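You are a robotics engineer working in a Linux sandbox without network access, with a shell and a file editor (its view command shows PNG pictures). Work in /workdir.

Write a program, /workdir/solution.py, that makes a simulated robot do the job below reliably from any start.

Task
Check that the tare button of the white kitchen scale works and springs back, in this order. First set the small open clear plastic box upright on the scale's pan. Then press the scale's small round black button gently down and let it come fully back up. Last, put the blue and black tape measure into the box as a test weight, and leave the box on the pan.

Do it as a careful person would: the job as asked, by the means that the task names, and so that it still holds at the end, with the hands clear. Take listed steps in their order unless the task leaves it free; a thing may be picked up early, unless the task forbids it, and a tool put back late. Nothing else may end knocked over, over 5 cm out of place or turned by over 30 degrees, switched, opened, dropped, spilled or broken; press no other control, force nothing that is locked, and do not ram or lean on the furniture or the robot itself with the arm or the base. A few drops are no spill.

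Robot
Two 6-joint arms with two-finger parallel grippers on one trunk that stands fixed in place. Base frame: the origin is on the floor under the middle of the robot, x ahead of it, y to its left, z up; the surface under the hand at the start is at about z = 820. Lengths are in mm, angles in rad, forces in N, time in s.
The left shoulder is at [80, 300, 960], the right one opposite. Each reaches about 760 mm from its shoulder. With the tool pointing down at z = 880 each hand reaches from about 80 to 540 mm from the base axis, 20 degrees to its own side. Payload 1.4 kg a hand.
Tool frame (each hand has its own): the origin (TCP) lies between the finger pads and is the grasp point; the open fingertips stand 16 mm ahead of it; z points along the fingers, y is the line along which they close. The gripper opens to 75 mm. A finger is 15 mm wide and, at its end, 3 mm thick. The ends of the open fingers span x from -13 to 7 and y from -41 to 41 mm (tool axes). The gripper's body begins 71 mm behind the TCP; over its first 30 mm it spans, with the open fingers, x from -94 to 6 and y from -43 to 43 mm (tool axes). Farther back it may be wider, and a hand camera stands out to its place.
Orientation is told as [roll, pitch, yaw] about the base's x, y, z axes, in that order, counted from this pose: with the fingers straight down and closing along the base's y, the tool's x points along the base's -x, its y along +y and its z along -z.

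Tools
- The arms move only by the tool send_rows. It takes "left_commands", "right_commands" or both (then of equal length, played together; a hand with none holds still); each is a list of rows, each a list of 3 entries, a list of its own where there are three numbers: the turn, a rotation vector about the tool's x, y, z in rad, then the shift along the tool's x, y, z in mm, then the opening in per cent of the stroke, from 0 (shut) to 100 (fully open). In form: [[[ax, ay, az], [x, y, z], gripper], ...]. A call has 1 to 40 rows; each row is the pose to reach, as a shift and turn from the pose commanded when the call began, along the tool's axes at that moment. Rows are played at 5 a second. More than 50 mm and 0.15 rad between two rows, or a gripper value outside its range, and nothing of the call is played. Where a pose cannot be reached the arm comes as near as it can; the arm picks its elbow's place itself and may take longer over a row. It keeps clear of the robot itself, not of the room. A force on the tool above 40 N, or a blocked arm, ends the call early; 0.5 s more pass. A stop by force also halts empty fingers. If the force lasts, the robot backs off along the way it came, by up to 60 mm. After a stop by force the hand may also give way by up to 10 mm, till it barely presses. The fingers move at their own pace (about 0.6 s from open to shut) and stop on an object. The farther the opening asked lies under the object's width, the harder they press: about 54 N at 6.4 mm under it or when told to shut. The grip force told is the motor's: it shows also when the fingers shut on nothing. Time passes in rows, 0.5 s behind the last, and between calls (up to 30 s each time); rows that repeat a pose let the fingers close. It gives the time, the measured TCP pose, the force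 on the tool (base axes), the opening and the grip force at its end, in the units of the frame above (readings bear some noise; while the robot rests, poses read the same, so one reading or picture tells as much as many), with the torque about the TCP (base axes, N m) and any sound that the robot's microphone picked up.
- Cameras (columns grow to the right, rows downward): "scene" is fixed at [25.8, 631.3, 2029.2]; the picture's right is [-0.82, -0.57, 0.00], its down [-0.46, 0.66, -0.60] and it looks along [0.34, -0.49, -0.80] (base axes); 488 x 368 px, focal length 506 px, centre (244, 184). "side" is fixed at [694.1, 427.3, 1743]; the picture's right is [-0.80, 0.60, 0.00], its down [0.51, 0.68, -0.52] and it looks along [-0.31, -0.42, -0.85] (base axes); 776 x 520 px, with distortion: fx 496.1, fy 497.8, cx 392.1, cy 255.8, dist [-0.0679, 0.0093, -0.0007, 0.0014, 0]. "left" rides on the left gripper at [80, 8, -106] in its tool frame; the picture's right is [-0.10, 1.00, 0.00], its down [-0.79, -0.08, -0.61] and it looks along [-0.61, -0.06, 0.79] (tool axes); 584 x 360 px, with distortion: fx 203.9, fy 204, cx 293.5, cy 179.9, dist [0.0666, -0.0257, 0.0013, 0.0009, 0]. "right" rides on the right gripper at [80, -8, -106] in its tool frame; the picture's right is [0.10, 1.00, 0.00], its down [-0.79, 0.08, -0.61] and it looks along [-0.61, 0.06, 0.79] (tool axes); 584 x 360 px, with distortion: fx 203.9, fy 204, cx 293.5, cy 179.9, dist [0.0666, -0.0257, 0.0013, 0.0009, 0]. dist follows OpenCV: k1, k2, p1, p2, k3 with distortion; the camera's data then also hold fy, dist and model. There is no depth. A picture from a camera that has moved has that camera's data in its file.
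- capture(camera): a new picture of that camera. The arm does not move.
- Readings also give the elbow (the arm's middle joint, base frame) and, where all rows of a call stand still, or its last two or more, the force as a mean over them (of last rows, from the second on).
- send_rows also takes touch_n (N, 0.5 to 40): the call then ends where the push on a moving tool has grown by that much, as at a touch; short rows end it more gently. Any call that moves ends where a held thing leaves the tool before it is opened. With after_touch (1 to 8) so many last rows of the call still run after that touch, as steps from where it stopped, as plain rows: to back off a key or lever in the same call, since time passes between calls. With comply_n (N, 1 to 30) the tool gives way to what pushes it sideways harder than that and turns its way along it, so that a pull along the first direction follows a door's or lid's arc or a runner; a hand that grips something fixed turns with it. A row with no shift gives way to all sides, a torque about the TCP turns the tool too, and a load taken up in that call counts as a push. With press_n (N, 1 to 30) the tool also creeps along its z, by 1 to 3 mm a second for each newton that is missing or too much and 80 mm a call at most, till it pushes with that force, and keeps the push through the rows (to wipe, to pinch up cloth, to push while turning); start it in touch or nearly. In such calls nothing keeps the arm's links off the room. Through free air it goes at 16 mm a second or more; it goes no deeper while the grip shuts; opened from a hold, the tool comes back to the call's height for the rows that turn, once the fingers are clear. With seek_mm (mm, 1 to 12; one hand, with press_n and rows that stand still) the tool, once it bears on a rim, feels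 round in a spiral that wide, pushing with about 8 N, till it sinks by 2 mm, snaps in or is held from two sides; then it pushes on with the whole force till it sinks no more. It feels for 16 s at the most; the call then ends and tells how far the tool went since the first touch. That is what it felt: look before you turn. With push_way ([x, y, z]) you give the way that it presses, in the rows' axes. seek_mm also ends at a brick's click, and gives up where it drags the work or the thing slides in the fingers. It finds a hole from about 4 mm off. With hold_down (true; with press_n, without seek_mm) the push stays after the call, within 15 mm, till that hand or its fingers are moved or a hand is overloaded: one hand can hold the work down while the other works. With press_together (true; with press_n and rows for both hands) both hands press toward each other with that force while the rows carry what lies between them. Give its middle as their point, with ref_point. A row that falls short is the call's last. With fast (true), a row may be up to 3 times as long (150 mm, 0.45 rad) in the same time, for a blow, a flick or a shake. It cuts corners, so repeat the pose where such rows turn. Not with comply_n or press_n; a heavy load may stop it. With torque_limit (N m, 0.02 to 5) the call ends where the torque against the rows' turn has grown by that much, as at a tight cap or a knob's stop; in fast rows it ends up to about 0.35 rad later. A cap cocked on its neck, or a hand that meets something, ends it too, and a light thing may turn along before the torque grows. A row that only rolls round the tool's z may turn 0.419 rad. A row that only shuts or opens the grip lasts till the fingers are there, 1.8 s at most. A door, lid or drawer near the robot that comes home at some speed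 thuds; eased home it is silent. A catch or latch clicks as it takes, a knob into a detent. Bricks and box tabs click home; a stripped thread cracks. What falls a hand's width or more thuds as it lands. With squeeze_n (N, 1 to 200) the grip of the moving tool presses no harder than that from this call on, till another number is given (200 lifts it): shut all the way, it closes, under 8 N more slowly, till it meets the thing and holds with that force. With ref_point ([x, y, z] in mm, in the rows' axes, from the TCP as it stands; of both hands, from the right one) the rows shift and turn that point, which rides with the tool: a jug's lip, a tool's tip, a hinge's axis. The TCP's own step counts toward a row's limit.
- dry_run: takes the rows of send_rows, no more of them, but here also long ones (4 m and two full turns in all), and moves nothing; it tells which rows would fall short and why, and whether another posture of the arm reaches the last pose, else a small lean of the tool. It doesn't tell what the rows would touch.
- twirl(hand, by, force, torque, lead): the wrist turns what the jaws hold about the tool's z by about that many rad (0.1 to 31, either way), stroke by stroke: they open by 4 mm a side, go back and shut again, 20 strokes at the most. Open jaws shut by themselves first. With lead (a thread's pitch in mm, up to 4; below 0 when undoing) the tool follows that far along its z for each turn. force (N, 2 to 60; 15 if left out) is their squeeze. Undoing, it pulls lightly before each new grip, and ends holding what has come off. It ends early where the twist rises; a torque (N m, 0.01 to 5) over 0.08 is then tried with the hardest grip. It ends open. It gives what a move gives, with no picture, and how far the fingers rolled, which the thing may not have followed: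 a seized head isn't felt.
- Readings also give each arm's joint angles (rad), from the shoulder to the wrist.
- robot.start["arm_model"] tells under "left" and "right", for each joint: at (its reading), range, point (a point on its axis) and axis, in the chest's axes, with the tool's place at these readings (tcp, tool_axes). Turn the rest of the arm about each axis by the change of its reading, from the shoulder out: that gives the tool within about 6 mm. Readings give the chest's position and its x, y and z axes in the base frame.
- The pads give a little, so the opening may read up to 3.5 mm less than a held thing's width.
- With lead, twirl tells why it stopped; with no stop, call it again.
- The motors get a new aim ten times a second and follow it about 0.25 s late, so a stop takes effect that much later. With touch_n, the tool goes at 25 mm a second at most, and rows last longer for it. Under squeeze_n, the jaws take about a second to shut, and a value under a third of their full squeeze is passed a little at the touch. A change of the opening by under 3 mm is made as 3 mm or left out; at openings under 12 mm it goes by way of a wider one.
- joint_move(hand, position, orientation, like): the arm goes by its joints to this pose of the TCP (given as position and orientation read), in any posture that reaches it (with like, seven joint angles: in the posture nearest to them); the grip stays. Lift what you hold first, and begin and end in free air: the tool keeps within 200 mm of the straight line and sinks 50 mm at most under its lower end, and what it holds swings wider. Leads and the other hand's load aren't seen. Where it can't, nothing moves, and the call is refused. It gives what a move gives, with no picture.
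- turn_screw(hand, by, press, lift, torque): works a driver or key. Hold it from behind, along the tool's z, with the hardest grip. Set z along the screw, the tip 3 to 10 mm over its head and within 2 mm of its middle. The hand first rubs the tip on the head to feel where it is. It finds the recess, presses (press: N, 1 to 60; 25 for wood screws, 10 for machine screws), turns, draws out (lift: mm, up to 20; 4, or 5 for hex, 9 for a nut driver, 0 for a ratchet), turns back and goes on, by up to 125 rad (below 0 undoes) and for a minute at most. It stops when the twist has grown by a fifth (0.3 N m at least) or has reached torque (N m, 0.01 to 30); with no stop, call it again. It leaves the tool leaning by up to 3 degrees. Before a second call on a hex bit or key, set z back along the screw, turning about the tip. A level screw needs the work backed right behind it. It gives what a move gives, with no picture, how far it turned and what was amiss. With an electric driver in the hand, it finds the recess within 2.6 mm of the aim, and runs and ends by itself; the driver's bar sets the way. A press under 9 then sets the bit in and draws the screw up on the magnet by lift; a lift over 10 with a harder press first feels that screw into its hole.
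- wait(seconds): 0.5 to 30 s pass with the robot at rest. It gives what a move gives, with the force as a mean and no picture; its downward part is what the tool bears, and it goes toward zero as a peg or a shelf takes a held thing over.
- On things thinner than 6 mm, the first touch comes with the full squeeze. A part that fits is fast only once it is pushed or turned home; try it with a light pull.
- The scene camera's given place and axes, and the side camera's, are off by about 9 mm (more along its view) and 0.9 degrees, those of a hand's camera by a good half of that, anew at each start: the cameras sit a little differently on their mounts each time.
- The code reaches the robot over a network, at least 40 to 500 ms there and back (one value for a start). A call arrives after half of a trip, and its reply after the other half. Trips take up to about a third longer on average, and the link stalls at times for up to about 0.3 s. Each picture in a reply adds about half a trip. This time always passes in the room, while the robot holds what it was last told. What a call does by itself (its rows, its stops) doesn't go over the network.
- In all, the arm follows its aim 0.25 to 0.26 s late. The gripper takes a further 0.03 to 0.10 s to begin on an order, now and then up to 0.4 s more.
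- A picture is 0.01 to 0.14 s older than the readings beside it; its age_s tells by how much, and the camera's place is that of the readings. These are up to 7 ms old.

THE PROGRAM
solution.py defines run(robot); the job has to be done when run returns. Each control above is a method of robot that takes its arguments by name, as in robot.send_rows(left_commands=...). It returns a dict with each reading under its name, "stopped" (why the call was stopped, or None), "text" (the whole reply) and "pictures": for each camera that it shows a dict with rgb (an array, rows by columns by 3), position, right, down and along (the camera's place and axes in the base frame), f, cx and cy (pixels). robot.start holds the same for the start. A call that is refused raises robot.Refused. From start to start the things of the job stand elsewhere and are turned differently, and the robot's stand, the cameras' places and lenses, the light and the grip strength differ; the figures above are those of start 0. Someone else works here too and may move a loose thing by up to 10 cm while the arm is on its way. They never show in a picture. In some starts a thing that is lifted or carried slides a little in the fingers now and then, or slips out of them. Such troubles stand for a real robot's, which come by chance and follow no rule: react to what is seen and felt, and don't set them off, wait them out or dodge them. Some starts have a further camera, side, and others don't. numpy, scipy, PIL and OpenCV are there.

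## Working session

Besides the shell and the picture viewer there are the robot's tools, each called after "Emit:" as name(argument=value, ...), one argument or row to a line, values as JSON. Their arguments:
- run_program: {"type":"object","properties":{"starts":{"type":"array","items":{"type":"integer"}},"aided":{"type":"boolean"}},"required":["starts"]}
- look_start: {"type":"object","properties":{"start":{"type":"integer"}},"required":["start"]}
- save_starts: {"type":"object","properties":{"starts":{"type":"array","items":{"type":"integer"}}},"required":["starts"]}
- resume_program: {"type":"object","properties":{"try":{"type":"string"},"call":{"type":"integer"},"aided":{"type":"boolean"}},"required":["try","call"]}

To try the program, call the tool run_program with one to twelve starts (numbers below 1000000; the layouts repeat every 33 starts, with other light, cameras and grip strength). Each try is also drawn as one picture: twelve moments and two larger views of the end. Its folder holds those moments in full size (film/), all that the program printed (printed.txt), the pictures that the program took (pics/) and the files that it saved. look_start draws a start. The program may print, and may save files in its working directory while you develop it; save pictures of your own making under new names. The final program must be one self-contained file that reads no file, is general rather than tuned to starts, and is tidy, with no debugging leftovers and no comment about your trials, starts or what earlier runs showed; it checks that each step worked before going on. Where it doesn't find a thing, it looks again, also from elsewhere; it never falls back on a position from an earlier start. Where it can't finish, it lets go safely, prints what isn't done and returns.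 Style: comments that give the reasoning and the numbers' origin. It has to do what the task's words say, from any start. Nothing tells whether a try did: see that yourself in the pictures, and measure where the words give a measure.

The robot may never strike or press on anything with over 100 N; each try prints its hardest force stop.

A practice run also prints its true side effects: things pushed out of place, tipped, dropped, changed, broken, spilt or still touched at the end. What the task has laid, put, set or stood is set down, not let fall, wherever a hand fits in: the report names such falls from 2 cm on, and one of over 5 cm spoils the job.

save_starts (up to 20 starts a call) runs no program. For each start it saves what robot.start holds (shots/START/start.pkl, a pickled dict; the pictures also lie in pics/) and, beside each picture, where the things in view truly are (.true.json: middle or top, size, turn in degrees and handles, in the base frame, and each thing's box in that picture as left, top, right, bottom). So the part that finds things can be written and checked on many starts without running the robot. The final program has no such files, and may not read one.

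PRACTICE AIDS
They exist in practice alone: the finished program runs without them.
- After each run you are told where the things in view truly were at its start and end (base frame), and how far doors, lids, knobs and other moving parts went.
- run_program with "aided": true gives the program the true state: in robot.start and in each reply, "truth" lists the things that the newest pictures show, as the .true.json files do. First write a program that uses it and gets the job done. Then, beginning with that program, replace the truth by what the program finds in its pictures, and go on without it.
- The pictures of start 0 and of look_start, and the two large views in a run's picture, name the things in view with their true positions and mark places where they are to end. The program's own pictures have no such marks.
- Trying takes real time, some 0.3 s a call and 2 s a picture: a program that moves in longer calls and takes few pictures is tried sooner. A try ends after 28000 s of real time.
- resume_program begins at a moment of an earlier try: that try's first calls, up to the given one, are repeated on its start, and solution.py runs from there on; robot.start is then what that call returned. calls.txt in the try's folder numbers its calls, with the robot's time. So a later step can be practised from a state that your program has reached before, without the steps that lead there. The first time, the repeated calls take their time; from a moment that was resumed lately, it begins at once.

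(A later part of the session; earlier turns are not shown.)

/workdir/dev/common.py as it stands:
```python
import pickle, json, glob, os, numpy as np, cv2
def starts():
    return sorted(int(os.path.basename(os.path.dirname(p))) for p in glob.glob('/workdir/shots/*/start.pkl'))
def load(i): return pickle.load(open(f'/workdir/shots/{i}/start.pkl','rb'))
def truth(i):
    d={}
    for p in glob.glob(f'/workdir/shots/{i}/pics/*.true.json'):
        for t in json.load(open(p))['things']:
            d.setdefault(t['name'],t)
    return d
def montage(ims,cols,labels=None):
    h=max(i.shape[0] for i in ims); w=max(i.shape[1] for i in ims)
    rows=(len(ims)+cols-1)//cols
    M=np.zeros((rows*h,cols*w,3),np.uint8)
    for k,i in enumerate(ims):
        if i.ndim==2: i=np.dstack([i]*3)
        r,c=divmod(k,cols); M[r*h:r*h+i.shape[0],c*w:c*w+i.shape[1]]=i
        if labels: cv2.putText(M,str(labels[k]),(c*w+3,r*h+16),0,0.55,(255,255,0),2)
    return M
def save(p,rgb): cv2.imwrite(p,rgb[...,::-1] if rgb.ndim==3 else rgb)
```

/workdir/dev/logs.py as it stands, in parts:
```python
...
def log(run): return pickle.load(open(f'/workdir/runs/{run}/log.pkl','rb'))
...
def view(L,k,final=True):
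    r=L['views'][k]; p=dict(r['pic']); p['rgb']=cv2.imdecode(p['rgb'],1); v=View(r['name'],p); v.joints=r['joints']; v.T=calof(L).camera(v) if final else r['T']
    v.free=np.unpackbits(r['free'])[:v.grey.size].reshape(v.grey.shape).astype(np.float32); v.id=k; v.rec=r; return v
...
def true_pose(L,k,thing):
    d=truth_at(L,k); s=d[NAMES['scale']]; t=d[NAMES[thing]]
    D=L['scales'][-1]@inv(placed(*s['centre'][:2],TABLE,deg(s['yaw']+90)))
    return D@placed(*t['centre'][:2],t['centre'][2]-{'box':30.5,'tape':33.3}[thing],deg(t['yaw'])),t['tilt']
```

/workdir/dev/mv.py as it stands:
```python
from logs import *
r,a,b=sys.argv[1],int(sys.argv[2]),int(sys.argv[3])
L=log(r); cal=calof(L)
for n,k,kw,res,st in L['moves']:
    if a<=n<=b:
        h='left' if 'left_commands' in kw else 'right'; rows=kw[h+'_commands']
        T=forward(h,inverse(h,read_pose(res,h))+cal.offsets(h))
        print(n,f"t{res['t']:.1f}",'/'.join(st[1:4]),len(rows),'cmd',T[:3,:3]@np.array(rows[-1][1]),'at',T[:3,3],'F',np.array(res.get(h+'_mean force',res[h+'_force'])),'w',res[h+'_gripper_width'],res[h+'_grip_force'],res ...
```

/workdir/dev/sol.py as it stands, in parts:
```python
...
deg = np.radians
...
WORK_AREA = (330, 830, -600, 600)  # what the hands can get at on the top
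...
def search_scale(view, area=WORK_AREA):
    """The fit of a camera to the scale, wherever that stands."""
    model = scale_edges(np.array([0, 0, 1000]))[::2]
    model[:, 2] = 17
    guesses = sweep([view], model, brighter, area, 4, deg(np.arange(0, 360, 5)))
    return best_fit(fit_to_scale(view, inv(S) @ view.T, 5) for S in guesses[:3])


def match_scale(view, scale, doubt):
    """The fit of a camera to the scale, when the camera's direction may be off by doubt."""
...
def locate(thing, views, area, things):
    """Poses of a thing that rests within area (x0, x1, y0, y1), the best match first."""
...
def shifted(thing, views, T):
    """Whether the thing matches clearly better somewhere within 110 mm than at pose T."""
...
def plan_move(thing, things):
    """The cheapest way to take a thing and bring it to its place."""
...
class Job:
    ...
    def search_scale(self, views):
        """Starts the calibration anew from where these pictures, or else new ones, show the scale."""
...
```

Emit:
run_program(
  starts=[29,30,31,32,34,35,36,39,40,41,42,43],
  aided=true,
)

```text
start 29: the program ran to its end; ended at 446 s after 208 calls; force stops 0; side effects: none; picture: runs/012_start29/film.png
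truly, at the start (base frame, mm): small lidded box middle [598.0, -283.0, 850.0], turned -79.0 degrees; kitchen scale pan top [521.0, 20.0, 838.0], turned -90.0 degrees; kitchen scale tare button middle [417.0, -35.0, 839.0], slid to -0.0 (shut 0.0, open 2.0); tape measure middle [524.0, 242.0, 853.0], turned 114.0 degrees; marker pen middle [473.0, 450.0, 829.0], turned 90.0 degrees; kitchen scale middle [503.0, 20.0, 829.0], turned -90.0 degrees; glass storage jar middle [733.0, -180.0, 886.0], turned 90.0 degrees; lid middle [733.0, -180.0, 954.0], turned 90.0 degrees; top packing chest drawer middle [585.0, -50.0, 644.0], slid to 0.0 (shut 0.0, open 368.0); thread cone middle [795.0, 265.0, 879.0], turned 90.0 degrees; wide funnel middle [693.0, -20.0, 857.0], turned 90.0 degrees; thread cone middle [795.0, 455.0, 879.0], turned 90.0 degrees; thread cone middle [820.0, 370.0, 879.0], turned 90.0 degrees; thread cone middle [820.0, 180.0, 879.0], turned 90.0 degrees
truly, at the end (base frame, mm): small lidded box middle [521.0, 23.0, 868.0], turned -59.0 degrees; kitchen scale pan top [521.0, 20.0, 838.0], turned -90.0 degrees; kitchen scale tare button middle [417.0, -35.0, 839.0], slid to -0.0 (shut 0.0, open 2.0); tape measure middle [519.0, 25.0, 875.0], turned 120.0 degrees; marker pen middle [473.0, 450.0, 829.0], turned 90.0 degrees
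truly, parts that move: kitchen scale tare button slides from 0 (shut) to 2 (open) mm: -0 at the start, -0 to 2 on the way, -0 at the end; top packing chest drawer slides from 0 (shut) to 368 (open) mm: 0 at the start, 0 to 0 on the way, 0 at the end
Looking again, because the box seems to have been moved.
The tare button sprang back, and the display shows zero.
Done: the box is on the pan, tared, with the tape measure in it.

start 30: the program ran to its end; ended at 428 s after 174 calls; force stops 0; side effects: none; picture: runs/012_start30/film.png
truly, at the start (base frame, mm): small lidded box middle [630.0, -211.0, 850.0], turned -175.0 degrees; kitchen scale pan top [618.0, -18.0, 838.0], turned -90.0 degrees; kitchen scale tare button middle [514.0, -73.0, 839.0], slid to -0.0 (shut 0.0, open 2.0); tape measure middle [519.0, 223.0, 853.0], turned 22.0 degrees; marker pen middle [570.0, 412.0, 829.0], turned 90.0 degrees; kitchen scale middle [600.0, -18.0, 829.0], turned -90.0 degrees; top packing chest drawer middle [635.0, -50.0, 644.0], slid to 0.0 (shut 0.0, open 368.0); glass storage jar middle [830.0, -218.0, 886.0], turned 90.0 degrees; lid middle [830.0, -218.0, 954.0], turned 90.0 degrees; thread cone middle [845.0, 265.0, 879.0], turned 90.0 degrees
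truly, at the end (base frame, mm): small lidded box middle [620.0, -18.0, 868.0], turned 159.0 degrees; kitchen scale pan top [618.0, -18.0, 838.0], turned -90.0 degrees; kitchen scale tare button middle [514.0, -73.0, 839.0], slid to -0.0 (shut 0.0, open 2.0); tape measure middle [618.0, -18.0, 875.0], turned -19.0 degrees; marker pen middle [570.0, 412.0, 829.0], turned 90.0 degrees
truly, parts that move: kitchen scale tare button slides from 0 (shut) to 2 (open) mm: -0 at the start, -0 to 2 on the way, -0 at the end; top packing chest drawer slides from 0 (shut) to 368 (open) mm: 0 at the start, 0 to 0 on the way, 0 at the end
The tare button sprang back, and the display shows zero.
Done: the box is on the pan, tared, with the tape measure in it.

start 31: the program ran to its end; ended at 481 s after 211 calls; force stops 0; side effects: none; picture: runs/012_start31/film.png
truly, at the start (base frame, mm): small lidded box middle [613.0, -160.0, 850.0], turned 91.0 degrees; kitchen scale pan top [518.0, 65.0, 838.0], turned -90.0 degrees; kitchen scale tare button middle [414.0, 10.0, 839.0], slid to -0.0 (shut 0.0, open 2.0); tape measure middle [419.0, 303.0, 853.0], turned 101.0 degrees; marker pen middle [470.0, 495.0, 829.0], turned 90.0 degrees; kitchen scale middle [500.0, 65.0, 829.0], turned -90.0 degrees; thread cone middle [745.0, 265.0, 879.0], turned 90.0 degrees; glass storage jar middle [730.0, -135.0, 886.0], turned 90.0 degrees; top packing chest drawer middle [535.0, -50.0, 644.0], slid to 0.0 (shut 0.0, open 368.0); lid middle [730.0, -135.0, 954.0], turned 90.0 degrees; thread cone middle [770.0, 370.0, 879.0], turned 90.0 degrees; thread cone middle [745.0, 455.0, 879.0], turned 90.0 degrees; thread cone middle [770.0, 180.0, 879.0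], turned 90.0 degrees; desk lamp cord middle [779.0, -427.0, 848.0]; wide funnel middle [690.0, 25.0, 857.0], turned 90.0 degrees; desk lamp plug middle [838.0, -380.0, 980.0], turned -90.0 degrees
truly, at the end (base frame, mm): small lidded box middle [519.0, 89.0, 868.0], turned 101.0 degrees; kitchen scale pan top [518.0, 65.0, 838.0], turned -90.0 degrees; kitchen scale tare button middle [414.0, 10.0, 839.0], slid to -0.0 (shut 0.0, open 2.0); tape measure middle [528.0, 57.0, 875.0], turned -44.0 degrees; marker pen middle [470.0, 495.0, 829.0], turned 90.0 degrees
truly, parts that move: kitchen scale tare button slides from 0 (shut) to 2 (open) mm: -0 at the start, -0 to 2 on the way, -0 at the end; top packing chest drawer slides from 0 (shut) to 368 (open) mm: 0 at the start, 0 to 0 on the way, 0 at the end
The tare button sprang back, and the display shows zero.
Looking again, because the left arm stopped: stopped in row 8 (left hand): the held thing left the tool; the commanded pose is now the measured one.
Looking again, because the left arm stopped: stopped in row 7 (left hand): the held thing left the tool; the commanded pose is now the measured one.
Done: the box is on the pan, tared, with the tape measure in it.

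start 32: the program ran to its end; ended at 442 s after 187 calls; force stops 0; side effects: none; picture: runs/012_start32/film.png
truly, at the start (base frame, mm): small lidded box middle [607.0, -395.0, 850.0], turned -175.0 degrees; kitchen scale pan top [618.0, -82.0, 838.0], turned -90.0 degrees; kitchen scale tare button middle [514.0, -137.0, 839.0], slid to -0.0 (shut 0.0, open 2.0); tape measure middle [575.0, 124.0, 853.0], turned 1.0 degrees; marker pen middle [570.0, 348.0, 829.0], turned 90.0 degrees; kitchen scale middle [600.0, -82.0, 829.0], turned -90.0 degrees; thread cone middle [845.0, 265.0, 879.0], turned 90.0 degrees
truly, at the end (base frame, mm): small lidded box middle [617.0, -81.0, 868.0], turned 159.0 degrees; kitchen scale pan top [618.0, -82.0, 838.0], turned -90.0 degrees; kitchen scale tare button middle [514.0, -137.0, 839.0], slid to -0.0 (shut 0.0, open 2.0); tape measure middle [603.0, -75.0, 875.0], turned -20.0 degrees; marker pen middle [570.0, 348.0, 829.0], turned 90.0 degrees
truly, parts that move: kitchen scale tare button slides from 0 (shut) to 2 (open) mm: -0 at the start, -0 to 2 on the way, -0 at the end; top packing chest drawer slides from 0 (shut) to 368 (open) mm: 0 at the start, 0 to 0 on the way, 0 at the end; desk lamp switch slides from 0 (shut) to 2 (open) mm: -0 at the start, -0 to -0 on the way, -0 at the end
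Looking again, because the box seems to have been moved.
The tare button sprang back, and the display shows zero.
Done: the box is on the pan, tared, with the tape measure in it.

start 34: the program ran to its end; ended at 450 s after 201 calls; force stops 0; side effects: none; picture: runs/012_start34/film.png
truly, at the start (base frame, mm): small lidded box middle [532.0, -213.0, 850.0], turned -125.0 degrees; kitchen scale pan top [518.0, 26.0, 838.0], turned -90.0 degrees; kitchen scale tare button middle [414.0, -29.0, 839.0], slid to -0.0 (shut 0.0, open 2.0); tape measure middle [582.0, 246.0, 853.0], turned -171.0 degrees; marker pen middle [470.0, 456.0, 829.0], turned 90.0 degrees; kitchen scale middle [500.0, 26.0, 829.0], turned -90.0 degrees; top packing chest drawer middle [535.0, -100.0, 644.0], slid to 0.0 (shut 0.0, open 368.0); glass storage jar middle [730.0, -174.0, 886.0], turned 90.0 degrees; thread cone middle [745.0, 215.0, 879.0], turned 90.0 degrees; lid middle [730.0, -174.0, 954.0], turned 90.0 degrees; thread cone middle [745.0, 405.0, 879.0], turned 90.0 degrees; thread cone middle [770.0, 320.0, 879.0], turned 90.0 degrees; wide funnel middle [690.0, -14.0, 857.0], turned 90.0 degrees; thread cone middle [770.0, 130.0, 879.0], turned 90.0 degrees; desk lamp cord middle [779.0, -477.0, 848.0]
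truly, at the end (base frame, mm): small lidded box middle [515.0, 22.0, 868.0], turned -168.0 degrees; kitchen scale pan top [518.0, 26.0, 838.0], turned -90.0 degrees; kitchen scale tare button middle [414.0, -29.0, 839.0], slid to -0.0 (shut 0.0, open 2.0); tape measure middle [516.0, 25.0, 875.0], turned -169.0 degrees; marker pen middle [470.0, 456.0, 829.0], turned 90.0 degrees
truly, parts that move: kitchen scale tare button slides from 0 (shut) to 2 (open) mm: -0 at the start, -0 to 2 on the way, -0 at the end; top packing chest drawer slides from 0 (shut) to 368 (open) mm: 0 at the start, 0 to 0 on the way, 0 at the end
Looking again, because the box seems to have been moved.
The tare button sprang back, and the display shows zero.
Done: the box is on the pan, tared, with the tape measure in it.

start 35: the program ran to its end; ended at 392 s after 170 calls; force stops 0; side effects: none; picture: runs/012_start35/film.png
truly, at the start (base frame, mm): small lidded box middle [596.0, -310.0, 850.0], turned 50.0 degrees; kitchen scale pan top [618.0, -60.0, 838.0], turned -90.0 degrees; kitchen scale tare button middle [514.0, -115.0, 839.0], slid to -0.0 (shut 0.0, open 2.0); tape measure middle [580.0, 119.0, 853.0], turned -135.0 degrees; marker pen middle [570.0, 370.0, 829.0], turned 90.0 degrees; kitchen scale middle [600.0, -60.0, 829.0], turned -90.0 degrees; top packing chest drawer middle [635.0, -50.0, 644.0], slid to 0.0 (shut 0.0, open 368.0); glass storage jar middle [830.0, -260.0, 886.0], turned 90.0 degrees; lid middle [830.0, -260.0, 954.0], turned 90.0 degrees; wide funnel middle [790.0, -100.0, 857.0], turned 90.0 degrees; thread cone middle [845.0, 265.0, 879.0], turned 90.0 degrees
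truly, at the end (base frame, mm): small lidded box middle [623.0, -56.0, 868.0], turned 50.0 degrees; kitchen scale pan top [618.0, -60.0, 838.0], turned -90.0 degrees; kitchen scale tare button middle [514.0, -115.0, 839.0], slid to -0.0 (shut 0.0, open 2.0); tape measure middle [624.0, -54.0, 875.0], turned -131.0 degrees; marker pen middle [570.0, 370.0, 829.0], turned 90.0 degrees
truly, parts that move: kitchen scale tare button slides from 0 (shut) to 2 (open) mm: -0 at the start, -0 to 2 on the way, -0 at the end; top packing chest drawer slides from 0 (shut) to 368 (open) mm: 0 at the start, 0 to 0 on the way, 0 at the end
The tare button sprang back, and the display shows zero.
Done: the box is on the pan, tared, with the tape measure in it.

start 36: the program ran to its end; ended at 471 s after 190 calls; force stops 0; side effects: none; picture: runs/012_start36/film.png
truly, at the start (base frame, mm): small lidded box middle [636.0, -291.0, 850.0], turned 102.0 degrees; kitchen scale pan top [690.0, 20.0, 838.0], turned -90.0 degrees; kitchen scale tare button middle [586.0, -35.0, 839.0], slid to -0.0 (shut 0.0, open 2.0); tape measure middle [659.0, 264.0, 853.0], turned -146.0 degrees; marker pen middle [642.0, 450.0, 829.0], turned 90.0 degrees; kitchen scale middle [672.0, 20.0, 829.0], turned -90.0 degrees; top packing chest drawer middle [635.0, -50.0, 644.0], slid to 0.0 (shut 0.0, open 368.0); thread cone middle [845.0, 265.0, 879.0], turned 90.0 degrees
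truly, at the end (base frame, mm): small lidded box middle [670.0, 19.0, 868.0], turned 158.0 degrees; kitchen scale pan top [690.0, 20.0, 838.0], turned -90.0 degrees; kitchen scale tare button middle [586.0, -35.0, 839.0], slid to -0.0 (shut 0.0, open 2.0); tape measure middle [657.0, 25.0, 875.0], turned 160.0 degrees; marker pen middle [642.0, 450.0, 829.0], turned 90.0 degrees
truly, parts that move: kitchen scale tare button slides from 0 (shut) to 2 (open) mm: -0 at the start, -0 to 2 on the way, -0 at the end; top packing chest drawer slides from 0 (shut) to 368 (open) mm: 0 at the start, 0 to 0 on the way, 0 at the end
The tare button sprang back, and the display shows zero.
Done: the box is on the pan, tared, with the tape measure in it.

start 39: the program did not end by itself; ended at 154 s after 51 calls; force stops 0; side effects: none; picture: runs/012_start39/film.png
truly, at the start (base frame, mm): small lidded box middle [526.0, -284.0, 850.0], turned 121.0 degrees; kitchen scale pan top [585.0, -30.0, 838.0], turned -90.0 degrees; kitchen scale tare button middle [481.0, -85.0, 839.0], slid to -0.0 (shut 0.0, open 2.0); tape measure middle [601.0, 309.0, 853.0], turned -70.0 degrees; marker pen middle [537.0, 400.0, 829.0], turned 90.0 degrees; kitchen scale middle [567.0, -30.0, 829.0], turned -90.0 degrees
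truly, at the end (base frame, mm): small lidded box middle [526.0, -284.0, 850.0], turned 121.0 degrees; kitchen scale pan top [585.0, -30.0, 838.0], turned -90.0 degrees; kitchen scale tare button middle [481.0, -85.0, 839.0], slid to -0.0 (shut 0.0, open 2.0); tape measure middle [601.0, 309.0, 853.0], turned -70.0 degrees; kitchen scale middle [567.0, -30.0, 829.0], turned -90.0 degrees; lid middle [797.0, -230.0, 954.0], turned 90.0 degrees; glass storage jar middle [797.0, -230.0, 886.0], turned 90.0 degrees; wide funnel middle [757.0, -70.0, 857.0], turned 90.0 degrees; marker pen middle [537.0, 400.0, 829.0], turned 90.0 degrees; top packing chest drawer middle [635.0, -100.0, 644.0], slid to 0.0 (shut 0.0, open 368.0)
truly, parts that move: kitchen scale tare button slides from 0 (shut) to 2 (open) mm: -0 at the start, -0 to -0 on the way, -0 at the end; top packing chest drawer slides from 0 (shut) to 368 (open) mm: 0 at the start, 0 to 0 on the way, 0 at the end

start 40: the program ran to its end; ended at 370 s after 174 calls; force stops 0; side effects: none; picture: runs/012_start40/film.png
truly, at the start (base frame, mm): small lidded box middle [526.0, -282.0, 850.0], turned 154.0 degrees; kitchen scale pan top [518.0, -65.0, 838.0], turned -90.0 degrees; kitchen scale tare button middle [414.0, -120.0, 839.0], slid to -0.0 (shut 0.0, open 2.0); tape measure middle [567.0, 158.0, 853.0], turned -32.0 degrees; marker pen middle [470.0, 365.0, 829.0], turned 90.0 degrees; thread cone middle [745.0, 265.0, 879.0], turned 90.0 degrees; thread cone middle [770.0, 370.0, 879.0], turned 90.0 degrees; thread cone middle [745.0, 455.0, 879.0], turned 90.0 degrees; kitchen scale middle [500.0, -65.0, 829.0], turned -90.0 degrees; thread cone middle [770.0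, 180.0, 879.0], turned 90.0 degrees; desk lamp middle [651.0, -660.0, 1048.0], turned -70.0 degrees; top packing chest drawer middle [535.0, -50.0, 644.0], slid to 0.0 (shut 0.0, open 368.0)
truly, at the end (base frame, mm): small lidded box middle [518.0, -63.0, 868.0], turned 140.0 degrees; kitchen scale pan top [518.0, -65.0, 838.0], turned -90.0 degrees; kitchen scale tare button middle [414.0, -120.0, 839.0], slid to -0.0 (shut 0.0, open 2.0); tape measure middle [517.0, -66.0, 875.0], turned -40.0 degrees; marker pen middle [470.0, 365.0, 829.0], turned 90.0 degrees
truly, parts that move: kitchen scale tare button slides from 0 (shut) to 2 (open) mm: -0 at the start, -0 to 2 on the way, -0 at the end; top packing chest drawer slides from 0 (shut) to 368 (open) mm: 0 at the start, 0 to 0 on the way, 0 at the end; desk lamp switch slides from 0 (shut) to 2 (open) mm: -0 at the start, -0 to -0 on the way, -0 at the end
The tare button sprang back, and the display shows zero.
Done: the box is on the pan, tared, with the tape measure in it.

start 41: the program ran to its end; ended at 474 s after 227 calls; force stops 0; side effects: none; picture: runs/012_start41/film.png
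truly, at the start (base frame, mm): small lidded box middle [581.0, -177.0, 850.0], turned 89.0 degrees; kitchen scale pan top [568.0, 75.0, 838.0], turned -90.0 degrees; kitchen scale tare button middle [464.0, 20.0, 839.0], slid to -0.0 (shut 0.0, open 2.0); tape measure middle [507.0, 330.0, 853.0], turned 70.0 degrees; marker pen middle [520.0, 505.0, 829.0], turned 90.0 degrees; kitchen scale middle [550.0, 75.0, 829.0], turned -90.0 degrees; top packing chest drawer middle [585.0, -50.0, 644.0], slid to 0.0 (shut 0.0, open 368.0); thread cone middle [795.0, 265.0, 879.0], turned 90.0 degrees; glass storage jar middle [780.0, -125.0, 886.0], turned 90.0 degrees; thread cone middle [795.0, 455.0, 879.0], turned 90.0 degrees; lid middle [780.0, -125.0, 954.0], turned 90.0 degrees; thread cone middle [820.0, 370.0, 879.0], turned 90.0 degrees; wide funnel middle [740.0, 35.0, 857.0], turned 90.0 degrees; thread cone middle [820.0, 180.0, 879.0], turned 90.0 degrees
truly, at the end (base frame, mm): small lidded box middle [573.0, 76.0, 868.0], turned 29.0 degrees; kitchen scale pan top [568.0, 75.0, 838.0], turned -90.0 degrees; kitchen scale tare button middle [464.0, 20.0, 839.0], slid to -0.0 (shut 0.0, open 2.0); tape measure middle [575.0, 74.0, 875.0], turned 28.0 degrees; marker pen middle [520.0, 505.0, 829.0], turned 90.0 degrees
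truly, parts that move: kitchen scale tare button slides from 0 (shut) to 2 (open) mm: -0 at the start, -0 to 2 on the way, -0 at the end; top packing chest drawer slides from 0 (shut) to 368 (open) mm: 0 at the start, 0 to 0 on the way, 0 at the end; left packing chest door turns from 0 (shut) to 108 (open) degrees: 0 at the start, 0 to 0 on the way, 0 at the end
Looking again, because the box seems to have been moved.
The tare button sprang back, and the display shows zero.
Looking again, because the left arm stopped: stopped in row 5 (left hand): the held thing left the tool; the commanded pose is now the measured one.
Done: the box is on the pan, tared, with the tape measure in it.

start 42: the program ran to its end; ended at 410 s after 187 calls; force stops 0; side effects: none; picture: runs/012_start42/film.png
truly, at the start (base frame, mm): small lidded box middle [589.0, -241.0, 850.0], turned 154.0 degrees; kitchen scale pan top [601.0, 70.0, 838.0], turned -90.0 degrees; kitchen scale tare button middle [497.0, 15.0, 839.0], slid to -0.0 (shut 0.0, open 2.0); tape measure middle [470.0, 340.0, 853.0], turned -108.0 degrees; marker pen middle [553.0, 500.0, 829.0], turned 90.0 degrees; kitchen scale middle [583.0, 70.0, 829.0], turned -90.0 degrees; thread cone middle [795.0, 315.0, 879.0], turned 90.0 degrees; thread cone middle [820.0, 230.0, 879.0], turned 90.0 degrees; top packing chest drawer middle [585.0, 0.0, 644.0], slid to 0.0 (shut 0.0, open 368.0); thread cone middle [820.0, 420.0, 879.0], turned 90.0 degrees; desk lamp cord middle [829.0, -377.0, 848.0]; thread cone middle [795.0, 505.0, 879.0], turned 90.0 degrees
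truly, at the end (base frame, mm): small lidded box middle [600.0, 66.0, 868.0], turned 164.0 degrees; kitchen scale pan top [601.0, 70.0, 838.0], turned -90.0 degrees; kitchen scale tare button middle [497.0, 15.0, 839.0], slid to -0.0 (shut 0.0, open 2.0); tape measure middle [598.0, 67.0, 875.0], turned 165.0 degrees; marker pen middle [553.0, 500.0, 829.0], turned 90.0 degrees
truly, parts that move: kitchen scale tare button slides from 0 (shut) to 2 (open) mm: -0 at the start, -0 to 2 on the way, -0 at the end; top packing chest drawer slides from 0 (shut) to 368 (open) mm: 0 at the start, 0 to 0 on the way, 0 at the end
The tare button sprang back, and the display shows zero.
Done: the box is on the pan, tared, with the tape measure in it.

start 43: the program ran to its end; ended at 686 s after 282 calls; force stops 0; side effects: none; picture: runs/012_start43/film.png
truly, at the start (base frame, mm): small lidded box middle [527.0, -269.0, 850.0], turned 18.0 degrees; kitchen scale pan top [568.0, -64.0, 838.0], turned -90.0 degrees; kitchen scale tare button middle [464.0, -119.0, 839.0], slid to -0.0 (shut 0.0, open 2.0); tape measure middle [503.0, 148.0, 853.0], turned -56.0 degrees; marker pen middle [520.0, 366.0, 829.0], turned 90.0 degrees; kitchen scale middle [550.0, -64.0, 829.0], turned -90.0 degrees; top packing chest drawer middle [585.0, -100.0, 644.0], slid to 0.0 (shut 0.0, open 368.0); glass storage jar middle [780.0, -264.0, 886.0], turned 90.0 degrees; lid middle [780.0, -264.0, 954.0], turned 90.0 degrees; wide funnel middle [740.0, -104.0, 857.0], turned 90.0 degrees; thread cone middle [795.0, 215.0, 879.0], turned 90.0 degrees; thread cone middle [795.0, 405.0, 879.0], turned 90.0 degrees; thread cone middle [820.0, 320.0, 879.0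], turned 90.0 degrees
truly, at the end (base frame, mm): small lidded box middle [567.0, -66.0, 868.0], turned -30.0 degrees; kitchen scale pan top [568.0, -64.0, 838.0], turned -90.0 degrees; tape measure middle [569.0, -69.0, 875.0], turned -28.0 degrees; marker pen middle [520.0, 366.0, 829.0], turned 90.0 degrees
truly, parts that move: kitchen scale tare button slides from 0 (shut) to 2 (open) mm: -0 at the start, -0 to 2 on the way, -0 at the end; top packing chest drawer slides from 0 (shut) to 368 (open) mm: 0 at the start, 0 to 0 on the way, 0 at the end
The tare button sprang back, and the display shows zero.
Looking again, because the left arm stopped: stopped in row 7 (left hand): the held thing left the tool; the commanded pose is now the measured one.
Looking again, because something is in the tape's way down.
Done: the box is on the pan, tared, with the tape measure in it.
```

```bash
cd /workdir/runs; ls 012_start39; cat 012_start39/printed.txt; tail -8 012_start39/calls.txt | cut -c1-200; ls 012_start39/pics | tail -3
```

```text
calls.txt
film
film.png
pics
printed.txt
solution.py
44 134.4 s capture
45 142.0 s send_rows
46 142.2 s capture
47 147.9 s send_rows
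48 152.3 s send_rows
49 152.5 s capture
50 152.9 s capture
51 153.3 s capture
068_scene.png
069_side.json
069_side.png
```

```bash
cd /workdir/runs; for r in 31 41 43; do echo == $r; cat 012_start$r/notes.txt | sed -n '/press/,$p' | grep -v "check\|put_back\|inspect \['box" | cut -c1-150 | sed 's/ loose False//'; done
```

```text
== 31
[95 t218 v40] press [] None
[131 t274 v51] lower ['left'] left -1.2
[123 t265 v45] take ['tape'] cost 2.1 left width 31.9 off [-3.2 -1.2 -1.6]
[138 t291 v51] watch [] w 31.9 [414.4 294.2 883.7] yaw 100 lean 7 dz 0.0 true [407. 303. 888.] yaw 100.0 tilt 6
[140 t294 v52] watch [] w 31.9 [436.1 261.4 889.1] yaw 100 lean 9 dz 0.0 true [429. 271. 893.] yaw 100.0 tilt 8
[123 t265 v45] move ['tape'] RAISED Setback('the left arm stopped: stopped in row 8 (left hand): the held thing left the tool; the commanded pose is n
[147 t307 v55] inspect ['tape'] True [471.  217.4 853. ] yaw 90 lean 0 true [468. 228. 853.] yaw 94.0 tilt 1
[159 t330 v63] lower ['left'] left -0.7
[151 t321 v57] take ['tape'] cost 3.0 left width 32.1 off [-0.4 -0.8 -0.3]
[166 t347 v63] watch [] w 32.1 [461.2 220.1 923. ] yaw 90 lean 7 dz 0.0 true [455. 229. 925.] yaw 90.0 tilt 5
[168 t350 v64] watch [] w 32.1 [480.6 184.3 972.1] yaw 92 lean 9 dz 0.0 true [476. 194. 974.] yaw 92.0 tilt 7
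[170 t353 v65] watch [] w 32.1 [491.7 148.8 961. ] yaw 93 lean 5 dz 0.0 true [488. 159. 963.] yaw 93.0 tilt 4
[151 t321 v57] move ['tape'] RAISED Setback('the left arm stopped: stopped in row 7 (left hand): the held thing left the tool; the commanded pose is n
[177 t367 v68] inspect ['tape'] False  true [528.  57. 875.] yaw -44.0 tilt 155
[189 t399 v74] survey [] 
[206 t457 v82] inspect ['tape'] True [529.2  42.4 878.4] yaw 131 lean 7 true [528.  57. 875.] yaw -44.0 tilt 155
== 41
[115 t273 v50] press [] None
[153 t340 v61] lower ['left'] left 0.2
[144 t326 v55] take ['tape'] cost 2.1 left width 32.1 off [ 0.1  0.2 -0.8]
[161 t356 v61] watch [] w 31.9 [476.  334.5 883.3] yaw 71 lean 6 dz 0.0 true [493. 329. 882.] yaw 71.0 tilt 6
[144 t326 v55] move ['tape'] RAISED Setback('the left arm stopped: stopped in row 5 (left hand): the held thing left the tool; the commanded pose is n
[170 t374 v64] inspect ['tape'] True [513.  325.4 853. ] yaw 68 lean 0 true [526. 319. 853.] yaw 71.0 tilt 1
[182 t394 v72] lower ['left'] left -2.2
[174 t386 v66] take ['tape'] cost 2.0 left width 32.1 off [-1.4  1.1 -2.1]
[190 t410 v72] watch [] w 31.6 [500.8 324.4 882.9] yaw 67 lean 7 dz 0.8 true [517. 317. 882.] yaw 67.0 tilt 7
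[192 t412 v73] watch [] w 31.6 [522.2 288.9 894.8] yaw 62 lean 10 dz 0.8 true [538. 284. 895.] yaw 62.0 tilt 11
[194 t414 v74] watch [] w 31.6 [528.  250.7 883.3] yaw 55 lean 7 dz 0.8 true [544. 245. 883.] yaw 55.0 tilt 8
[196 t417 v75] watch [] w 31.6 [535.3 214.4 920.7] yaw 50 lean 5 dz 0.8 true [550. 209. 921.] yaw 50.0 tilt 7
[198 t419 v76] watch [] w 31.6 [542.5 176.2 962.4] yaw 44 lean 4 dz 0.8 true [556. 171. 962.] yaw 43.0 tilt 7
[200 t422 v77] watch [] w 31.6 [550.5 138.6 960.8] yaw 37 lean 2 dz 0.8 true [564. 134. 960.] yaw 37.0 tilt 5
[202 t424 v78] watch [] w 31.6 [558.  101.9 961.8] yaw 32 lean 1 dz 0.8 true [571.  97. 961.] yaw 31.0 tilt 5
[204 t426 v79] watch [] w 31.6 [560.3  81.2 961. ] yaw 29 lean 0 dz 0.8 true [572.  77. 960.] yaw 28.0 tilt 4
[208 t426 v83] lower ['left'] left 7.5
[208 t426 v83] set_down [] True
[174 t386 v66] move ['tape'] [561.4  81.1 875.5] yaw 28 lean 1
[222 t457 v85] inspect ['tape'] True [564.4  81.6 875. ] yaw 29 lean 0 true [575.  74. 875.] yaw 28.0 tilt 1
== 43
[94 t249 v38] press [] None
[131 t323 v49] lower ['left'] left -2.1
[122 t306 v43] take ['tape'] cost 1.7 left width 31.7 off [-0.6  0.2 -1.9]
[122 t306 v43] move ['tape'] RAISED Setback('the left arm stopped: stopped in row 7 (left hand): the held thing left the tool; the commanded pose is n
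[146 t367 v51] inspect ['tape'] True [485.3 160.9 853. ] yaw 122 lean 0 true [488. 155. 853.] yaw -56.0 tilt 1
[160 t406 v59] lower ['left'] left 1.6
[151 t390 v53] take ['tape'] cost 1.9 left width 31.7 off [ 0.1 -1.   0.8]
[167 t425 v59] watch [] w 31.7 [467.9 165.9 881.4] yaw 123 lean 8 dz 0.0 true [469. 160. 882.] yaw -57.0 tilt 9
[169 t428 v60] watch [] w 31.7 [497.5 129.4 892. ] yaw 127 lean 9 dz 0.0 true [499. 124. 893.] yaw -53.0 tilt 10
[171 t431 v61] watch [] w 31.7 [512.4  93.3 924.8] yaw 131 lean 7 dz 0.0 true [513.  88. 925.] yaw -49.0 tilt 8
[173 t434 v62] watch [] w 31.7 [525.1  56.6 961.6] yaw 136 lean 6 dz 0.0 true [526.  51. 958.] yaw -44.0 tilt 6
[175 t437 v63] watch [] w 31.7 [537.7  23.6 963.1] yaw 141 lean 4 dz 0.0 true [539.  17. 959.] yaw -40.0 tilt 5
[177 t440 v64] watch [] w 31.7 [554.3 -12.2 962. ] yaw 145 lean 3 dz 0.0 true [555. -19. 957.] yaw -36.0 tilt 3
[179 t443 v65] watch [] w 31.7 [565.8 -47.2 963. ] yaw 150 lean 1 dz 0.0 true [567. -54. 958.] yaw -31.0 tilt 2
[181 t446 v66] watch [] w 31.7 [572.5 -65.2 961.6] yaw 153 lean 0 dz 0.0 true [573. -72. 956.] yaw -28.0 tilt 1
[185 t446 v70] lower ['left'] left 15.8
[185 t446 v70] set_down [] False
[194 t472 v70] watch [] w 31.7 [574.9 -64.2 966.1] yaw 153 lean 1 dz 6.7 true [572. -71. 963.] yaw -29.0 tilt 3
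[197 t477 v71] watch [] w 31.7 [556.7 -30.8 957.4] yaw 148 lean 2 dz 6.7 true [553. -38. 954.] yaw -33.0 tilt 2
[199 t480 v72] watch [] w 31.7 [545.1   4.8 964.6] yaw 143 lean 3 dz 6.7 true [541.  -2. 961.] yaw -38.0 tilt 4
[201 t483 v73] watch [] w 31.7 [531.9  38.9 960.5] yaw 139 lean 4 dz 6.7 true [529.  32. 958.] yaw -43.0 tilt 5
[203 t486 v74] watch [] w 31.7 [519.9  73.9 941.4] yaw 134 lean 6 dz 6.7 true [517.  67. 939.] yaw -47.0 tilt 7
[205 t490 v75] watch [] w 31.7 [508.7 107.4 904.4] yaw 129 lean 8 dz 6.7 true [507. 101. 903.] yaw -52.0 tilt 8
[207 t493 v76] watch [] w 31.7 [496.6 141.8 884.1] yaw 125 lean 10 dz 6.7 true [495. 136. 883.] yaw -57.0 tilt 10
[209 t496 v77] watch [] w 31.7 [484.3 160.3 881.9] yaw 123 lean 10 dz 6.7 true [483. 154. 881.] yaw -59.0 tilt 10
[210 t496 v78] lower ['left'] left 11.3
[210 t496 v78] set_down [] True
[151 t390 v53] move ['tape'] RAISED Setback("something is in the tape's way down")
[222 t532 v80] inspect ['tape'] True [484.1 158.4 853. ] yaw 122 lean 0 true [488. 151. 853.] yaw -58.0 tilt 1
[236 t571 v88] lower ['left'] left -0.1
[227 t554 v82] take ['tape'] cost 1.9 left width 32.0 off [ 1.5 -1.5  0.7]
[243 t590 v88] watch [] w 32.0 [465.  164.2 881.6] yaw 122 lean 8 dz 0.0 true [467. 158. 882.] yaw -58.0 tilt 9
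[245 t593 v89] watch [] w 32.0 [496.3 126.  891.4] yaw 126 lean 9 dz 0.0 true [498. 120. 892.] yaw -54.0 tilt 10
[247 t596 v90] watch [] w 31.7 [512.1  90.5 923.1] yaw 131 lean 8 dz 0.0 true [513.  85. 923.] yaw -49.0 tilt 9
[249 t599 v91] watch [] w 31.7 [523.2  58.  961.6] yaw 135 lean 6 dz 0.0 true [524.  52. 961.] yaw -45.0 tilt 7
[251 t602 v92] watch [] w 31.7 [536.7  21.3 963.7] yaw 140 lean 4 dz 0.0 true [537.  15. 963.] yaw -40.0 tilt 5
[253 t605 v93] watch [] w 31.7 [552.9 -12.7 964.3] yaw 145 lean 3 dz 0.0 true [554. -19. 963.] yaw -36.0 tilt 4
[255 t608 v94] watch [] w 31.7 [566.  -46.9 961.4] yaw 149 lean 1 dz 0.0 true [567. -53. 960.] yaw -31.0 tilt 2
[257 t611 v95] watch [] w 31.7 [571.9 -63.4 961.1] yaw 152 lean 0 dz 0.0 true [573. -70. 959.] yaw -28.0 tilt 2
[261 t611 v99] lower ['left'] left 4.9
[261 t611 v99] set_down [] True
[227 t554 v82] move ['tape'] [569.6 -62.7 875.1] yaw 152 lean 0
[277 t661 v101] inspect ['tape'] True [573.8 -65.3 875. ] yaw 152 lean 0 true [569. -69. 875.] yaw -28.0 tilt 1
```

```bash
cd /workdir/dev; python mv.py 012_start43 186 194; echo; python mv.py 012_start43 135 142; echo; python mv.py 012_start41 158 165; echo;  python mv.py 012_start31 168 175; cat ../runs/012_start39/calls.txt | head -3
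```

```text
186 t452.4 follow/straight/lower 7 cmd [ -0.4   0.9 -14. ] at [572.9 -65.6 963.3] F [ 3.2 -1.8 -1.2] w 31.7 53.8  
187 t454.8 follow/straight/lower 7 cmd [ -0.5   1.1 -14. ] at [573.4 -65.6 945.8] F [ 3.6 -3.8 -0.6] w 31.7 54.4  
188 t457.1 follow/straight/lower 7 cmd [ -0.8   1.2 -13.9] at [571.6 -64.4 922.1] F [ 7.6 -4.9 -2. ] w 31.7 53.8  
189 t459.4 follow/straight/lower 7 cmd [  0.1   0.7 -13.9] at [573.3 -65.9 914.2] F [ 5.6 -3.6 -2.2] w 31.7 53.9  
190 t461.8 follow/straight/lower 7 cmd [ -0.9   1.6 -13.9] at [575.4 -67.3 907.7] F [ 6.6 -4.8 -1.2] w 31.7 53.7  
191 t464.1 follow/straight/lower 7 cmd [ -3.    3.1 -13.4] at [576.1 -68.4 907.5] F [ 3.1 -1.9 -0.5] w 31.7 53.9  
192 t466.0 edge/lower/g 5 cmd [ 0.5 -0.4 18.7] at [571.1 -63.6 907.3] F [-0.6  0.6 -4.6] w 31.7 54.5  
193 t469.6 follow/straight/lift 13 cmd [ 1.4 -3.7 72.3] at [567.6 -60.9 977.6] F [-1.8  2.1 -5.1] w 31.7 53.7  
194 t471.6 follow/carry/put_back 5 cmd [ 4.1 -3.1  2.2] at [571.4 -62.8 992.4] F [-4.8  4.4 -3.6] w 31.7 54.1  

135 t335.4 follow/straight/lower 6 cmd [ -0.4   1.3 -10.3] at [498.  154.6 870.7] F [-1.3 -0.4  1.9] w 74.9 0.0  
136 t337.7 grip/take/g 5 cmd [0. 0. 0.] at [498.8 155.3 870.9] F [-0.4  0.3  1.6] w 31.7 54.6  
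137 t340.0 follow/carry/move 6 cmd [ 3.  -1.6 29.5] at [487.7 158.2 874.8] F [ 0.3 -0.4 -4.9] w 31.7 54.6  
138 t342.4 follow/straight/lift 7 cmd [-0.4 -0.7 25.8] at [491.1 157.1 912.7] F [-0.9  0.3 -2.3] w 0.0 38.8  stopped in row 7 (left hand): the held thing left the tool; the commanded pose is now the measured one
139 t344.5 grip/let_go/move 5 cmd [0. 0. 0.] at [490.9 157.6 912.2] F [0.3 0.2 0.1] w 42.2 0.0  
140 t346.8 follow/straight/lift 7 cmd [ 0.7 -0.7 20.7] at [490.3 157.5 924.6] F [ 2.2 -1.2 -2. ] w 42.2 0.1  
141 t348.7 follow/straight/lift 5 cmd [ 0.6 -0.2  8.4] at [489.9 157.4 932.6] F [-0.7  0.6 -3.4] w 42.2 0.1  
142 t354.5 follow/travel/park 24 cmd [-188.4 -229.9  348.4] at [ 228.   518.3 1022.9] F [ 0.2 -1.  -0.9] w 74.9 0.2  

158 t350.8 follow/straight/lower 6 cmd [-0.9  0.8 -7.5] at [488.1 336.1 863.7] F [-0.3 -1.   1.9] w 75.1 0.1  
159 t352.8 grip/take/g 5 cmd [0. 0. 0.] at [487.7 336.8 862.7] F [ 0.5 -0.9  2.1] w 32.1 49.8  
160 t354.6 follow/carry/move 6 cmd [ 3.9 -0.9 31.2] at [475.7 335.6 870.7] F [ 1.2 -0.3 -5.1] w 32.1 49.4  
161 t356.5 follow/straight/lift 7 cmd [ 1.3 -0.8 23.4] at [475.1 335.2 893.9] F [-0.2  0.2 -5.3] w 31.9 48.0  
163 t358.8 follow/carry/move 7 cmd [ 20.1 -37.1   0.2] at [502.  309.  908.8] F [-0.5  0.  -0.3] w 0.0 38.9  stopped in row 5 (left hand): the held thing left the tool; the commanded pose is now the measured one
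164 t360.8 grip/let_go/move 5 cmd [0. 0. 0.] at [502.  309.  908.8] F [-0.2  0.1 -0.1] w 42.1 0.1  
165 t362.7 follow/straight/lift 7 cmd [ 1.6 -0.9 24.6] at [500.9 309.  925.5] F [ 0.4  0.4 -2.3] w 42.1 0.0  

168 t350.0 follow/carry/move 8 cmd [ 17.1 -35.4  41.4] at [477.9 184.2 989.7] F [-5.4  1.1 -5.2] w 32.1 45.8  
170 t352.6 follow/carry/move 7 cmd [ 13.  -36.2  -9.5] at [490.  148.6 978.7] F [-6.1  0.9 -4.7] w 32.1 45.7  
172 t355.7 follow/carry/move 7 cmd [ 13.  -34.8   1.7] at [506.9 112.7 982.3] F [-3.2  1.4 -0.6] w 2.2 0.0  stopped in row 7 (left hand): the held thing left the tool; the commanded pose is now the measured one
173 t357.7 grip/let_go/move 5 cmd [0. 0. 0.] at [507.1 113.1 982.4] F [-0.2  0.   0. ] w 42.5 0.1  
174 t361.1 follow/travel/look_at 13 cmd [-77.9 -25.5  22.9] at [ 468.8   88.9 1050.9] F [ 2.4 -2.2  0.8] w 75.0 0.1  
1 3.1 s send_rows
2 4.8 s send_rows
3 8.0 s send_rows
```

Emit:
run_program(
  starts=[39],
  aided=true,
)

```text
start 39: the program ran to its end; ended at 399 s after 180 calls; force stops 0; side effects: none; picture: runs/013_start39/film.png
truly, at the start (base frame, mm): small lidded box middle [526.0, -284.0, 850.0], turned 121.0 degrees; kitchen scale pan top [585.0, -30.0, 838.0], turned -90.0 degrees; kitchen scale tare button middle [481.0, -85.0, 839.0], slid to -0.0 (shut 0.0, open 2.0); tape measure middle [601.0, 309.0, 853.0], turned -70.0 degrees; marker pen middle [537.0, 400.0, 829.0], turned 90.0 degrees; kitchen scale middle [567.0, -30.0, 829.0], turned -90.0 degrees
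truly, at the end (base frame, mm): small lidded box middle [586.0, -35.0, 868.0], turned 149.0 degrees; kitchen scale pan top [585.0, -30.0, 838.0], turned -90.0 degrees; tape measure middle [590.0, -39.0, 875.0], turned -33.0 degrees; marker pen middle [537.0, 400.0, 829.0], turned 90.0 degrees
truly, parts that move: kitchen scale tare button slides from 0 (shut) to 2 (open) mm: -0 at the start, -0 to 2 on the way, -0 at the end; top packing chest drawer slides from 0 (shut) to 368 (open) mm: 0 at the start, 0 to 0 on the way, 0 at the end
The tare button sprang back, and the display shows zero.
Done: the box is on the pan, tared, with the tape measure in it.
```

```bash
free -m; cat /sys/fs/cgroup/memory.events 2>/dev/null; cat /sys/fs/cgroup/memory.max /sys/fs/cgroup/memory.peak 2>/dev/null; dmesg 2>/dev/null | tail -5; cd /workdir/runs; ls -la --time-style=full-iso 012_start39 012_start36 012_start40 012_start35| grep -v "^total\| \.$\| \.\.$"; df -h /workdir | tail -1; du -sh /workdir/runs
```

```text
               total        used        free      shared  buff/cache   available
Mem:            3984         342        3439          13         427        3642
Swap:              0           0           0
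012_start35:
-rw-r--r--  1 agent agent     3469 1970-01-01 00:00:00.000000000 +0000 calls.txt
drwxr-xr-x  2 agent agent     4096 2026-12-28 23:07:21.786847035 +0000 film
-rw-r--r--  1 agent agent  1201101 1970-01-01 00:00:00.000000000 +0000 film.png
-rw-r--r--  1 agent agent 20721215 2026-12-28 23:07:10.338846552 +0000 log.pkl
-rw-r--r--  1 agent agent     3491 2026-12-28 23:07:10.342493013 +0000 notes.txt
drwxr-xr-x  2 agent agent     4096 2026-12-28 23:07:03.017911704 +0000 pics
-rw-r--r--  1 agent agent      122 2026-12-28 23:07:03.762846275 +0000 printed.txt
-rw-r--r--  1 agent agent    76906 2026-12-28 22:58:24.255920007 +0000 solution.py

012_start36:
-rw-r--r--  1 agent agent     3903 1970-01-01 00:00:00.000000000 +0000 calls.txt
drwxr-xr-x  2 agent agent     4096 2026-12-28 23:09:26.414852291 +0000 film
-rw-r--r--  1 agent agent  1180875 1970-01-01 00:00:00.000000000 +0000 film.png
-rw-r--r--  1 agent agent 22495567 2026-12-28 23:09:13.898851763 +0000 log.pkl
-rw-r--r--  1 agent agent     3891 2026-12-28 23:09:13.900346559 +0000 notes.txt
drwxr-xr-x  2 agent agent     4096 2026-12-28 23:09:06.033230332 +0000 pics
-rw-r--r--  1 agent agent      122 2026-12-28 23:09:06.866851467 +0000 printed.txt
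-rw-r--r--  1 agent agent    76906 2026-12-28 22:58:43.031522547 +0000 solution.py

012_start39:
-rw-r--r--  1 agent agent     975 1970-01-01 00:00:00.000000000 +0000 calls.txt
drwxr-xr-x  2 agent agent    4096 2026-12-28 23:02:22.518834412 +0000 film
-rw-r--r--  1 agent agent 1267025 1970-01-01 00:00:00.000000000 +0000 film.png
drwxr-xr-x  2 agent agent    4096 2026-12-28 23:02:12.512944049 +0000 pics
-rw-r--r--  1 agent agent       0 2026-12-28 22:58:24.702617087 +0000 printed.txt
-rw-r--r--  1 agent agent   76906 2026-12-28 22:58:24.384451779 +0000 solution.py

012_start40:
-rw-r--r--  1 agent agent     3553 1970-01-01 00:00:00.000000000 +0000 calls.txt
drwxr-xr-x  2 agent agent     4096 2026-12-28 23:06:45.262845494 +0000 film
-rw-r--r--  1 agent agent  1278593 1970-01-01 00:00:00.000000000 +0000 film.png
-rw-r--r--  1 agent agent 22978437 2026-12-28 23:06:34.054845021 +0000 log.pkl
-rw-r--r--  1 agent agent     3631 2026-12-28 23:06:34.055391029 +0000 notes.txt
drwxr-xr-x  2 agent agent     4096 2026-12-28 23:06:25.194864391 +0000 pics
-rw-r--r--  1 agent agent      122 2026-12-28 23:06:25.978844681 +0000 printed.txt
-rw-r--r--  1 agent agent    76906 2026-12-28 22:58:07.612993093 +0000 solution.py
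/dev/vda        252G  5.1G   77G   7% /
2.1G	/workdir/runs
```

```bash
cd /workdir/dev; export OMP_NUM_THREADS=1; cat > e10.py <<'E'
from logs import *
import tracemalloc,resource
L=log('013_start39'); print('cpu',L['cpu'])
ks=[k for k,v in enumerate(L['views']) if 'check' in v['stack']][:3]
vs=[view(L,k) for k in ks]; S=L['scales'][-1]
W={'scale':S,'box':true_pose(L,ks[0],'box')[0],'tape':true_pose(L,ks[0],'tape')[0]}
wide=[view(L,k) for k,v in enumerate(L['views']) if 'calibrate' in v['stack']]
def m(name,f):
    tracemalloc.start(); t=time.process_time(); f(); print(name,round(time.process_time()-t,2),'s',tracemalloc.get_traced_memory()[1]>>20,'MB; kept',tracemalloc.get_traced_memory()[0]>>20); tracemalloc.stop()
m('shifted',lambda:shifted('box',vs,W['box']))
m('plan',lambda:plan_move('box',W))
m('locate box',lambda:locate('box',wide,WORK_AREA,{'scale':S}))
m('locate tape',lambda:locate('tape',wide,WORK_AREA,{'scale':S}))
m('search scale',lambda:search_scale(wide[0]))
m('match scale',lambda:match_scale(wide[3],S,deg(9)))
print(resource.getrusage(0).ru_maxrss>>10)
E
python e10.py
```

```text
cpu 38.130654318
shifted 1.3 s 114 MB; kept 12
plan 0.73 s 22 MB; kept 0
locate box 9.99 s 80 MB; kept 53
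locate tape 5.84 s 87 MB; kept 67
search scale 0.66 s 26 MB; kept 1
match scale 0.38 s 37 MB; kept 1
367
```

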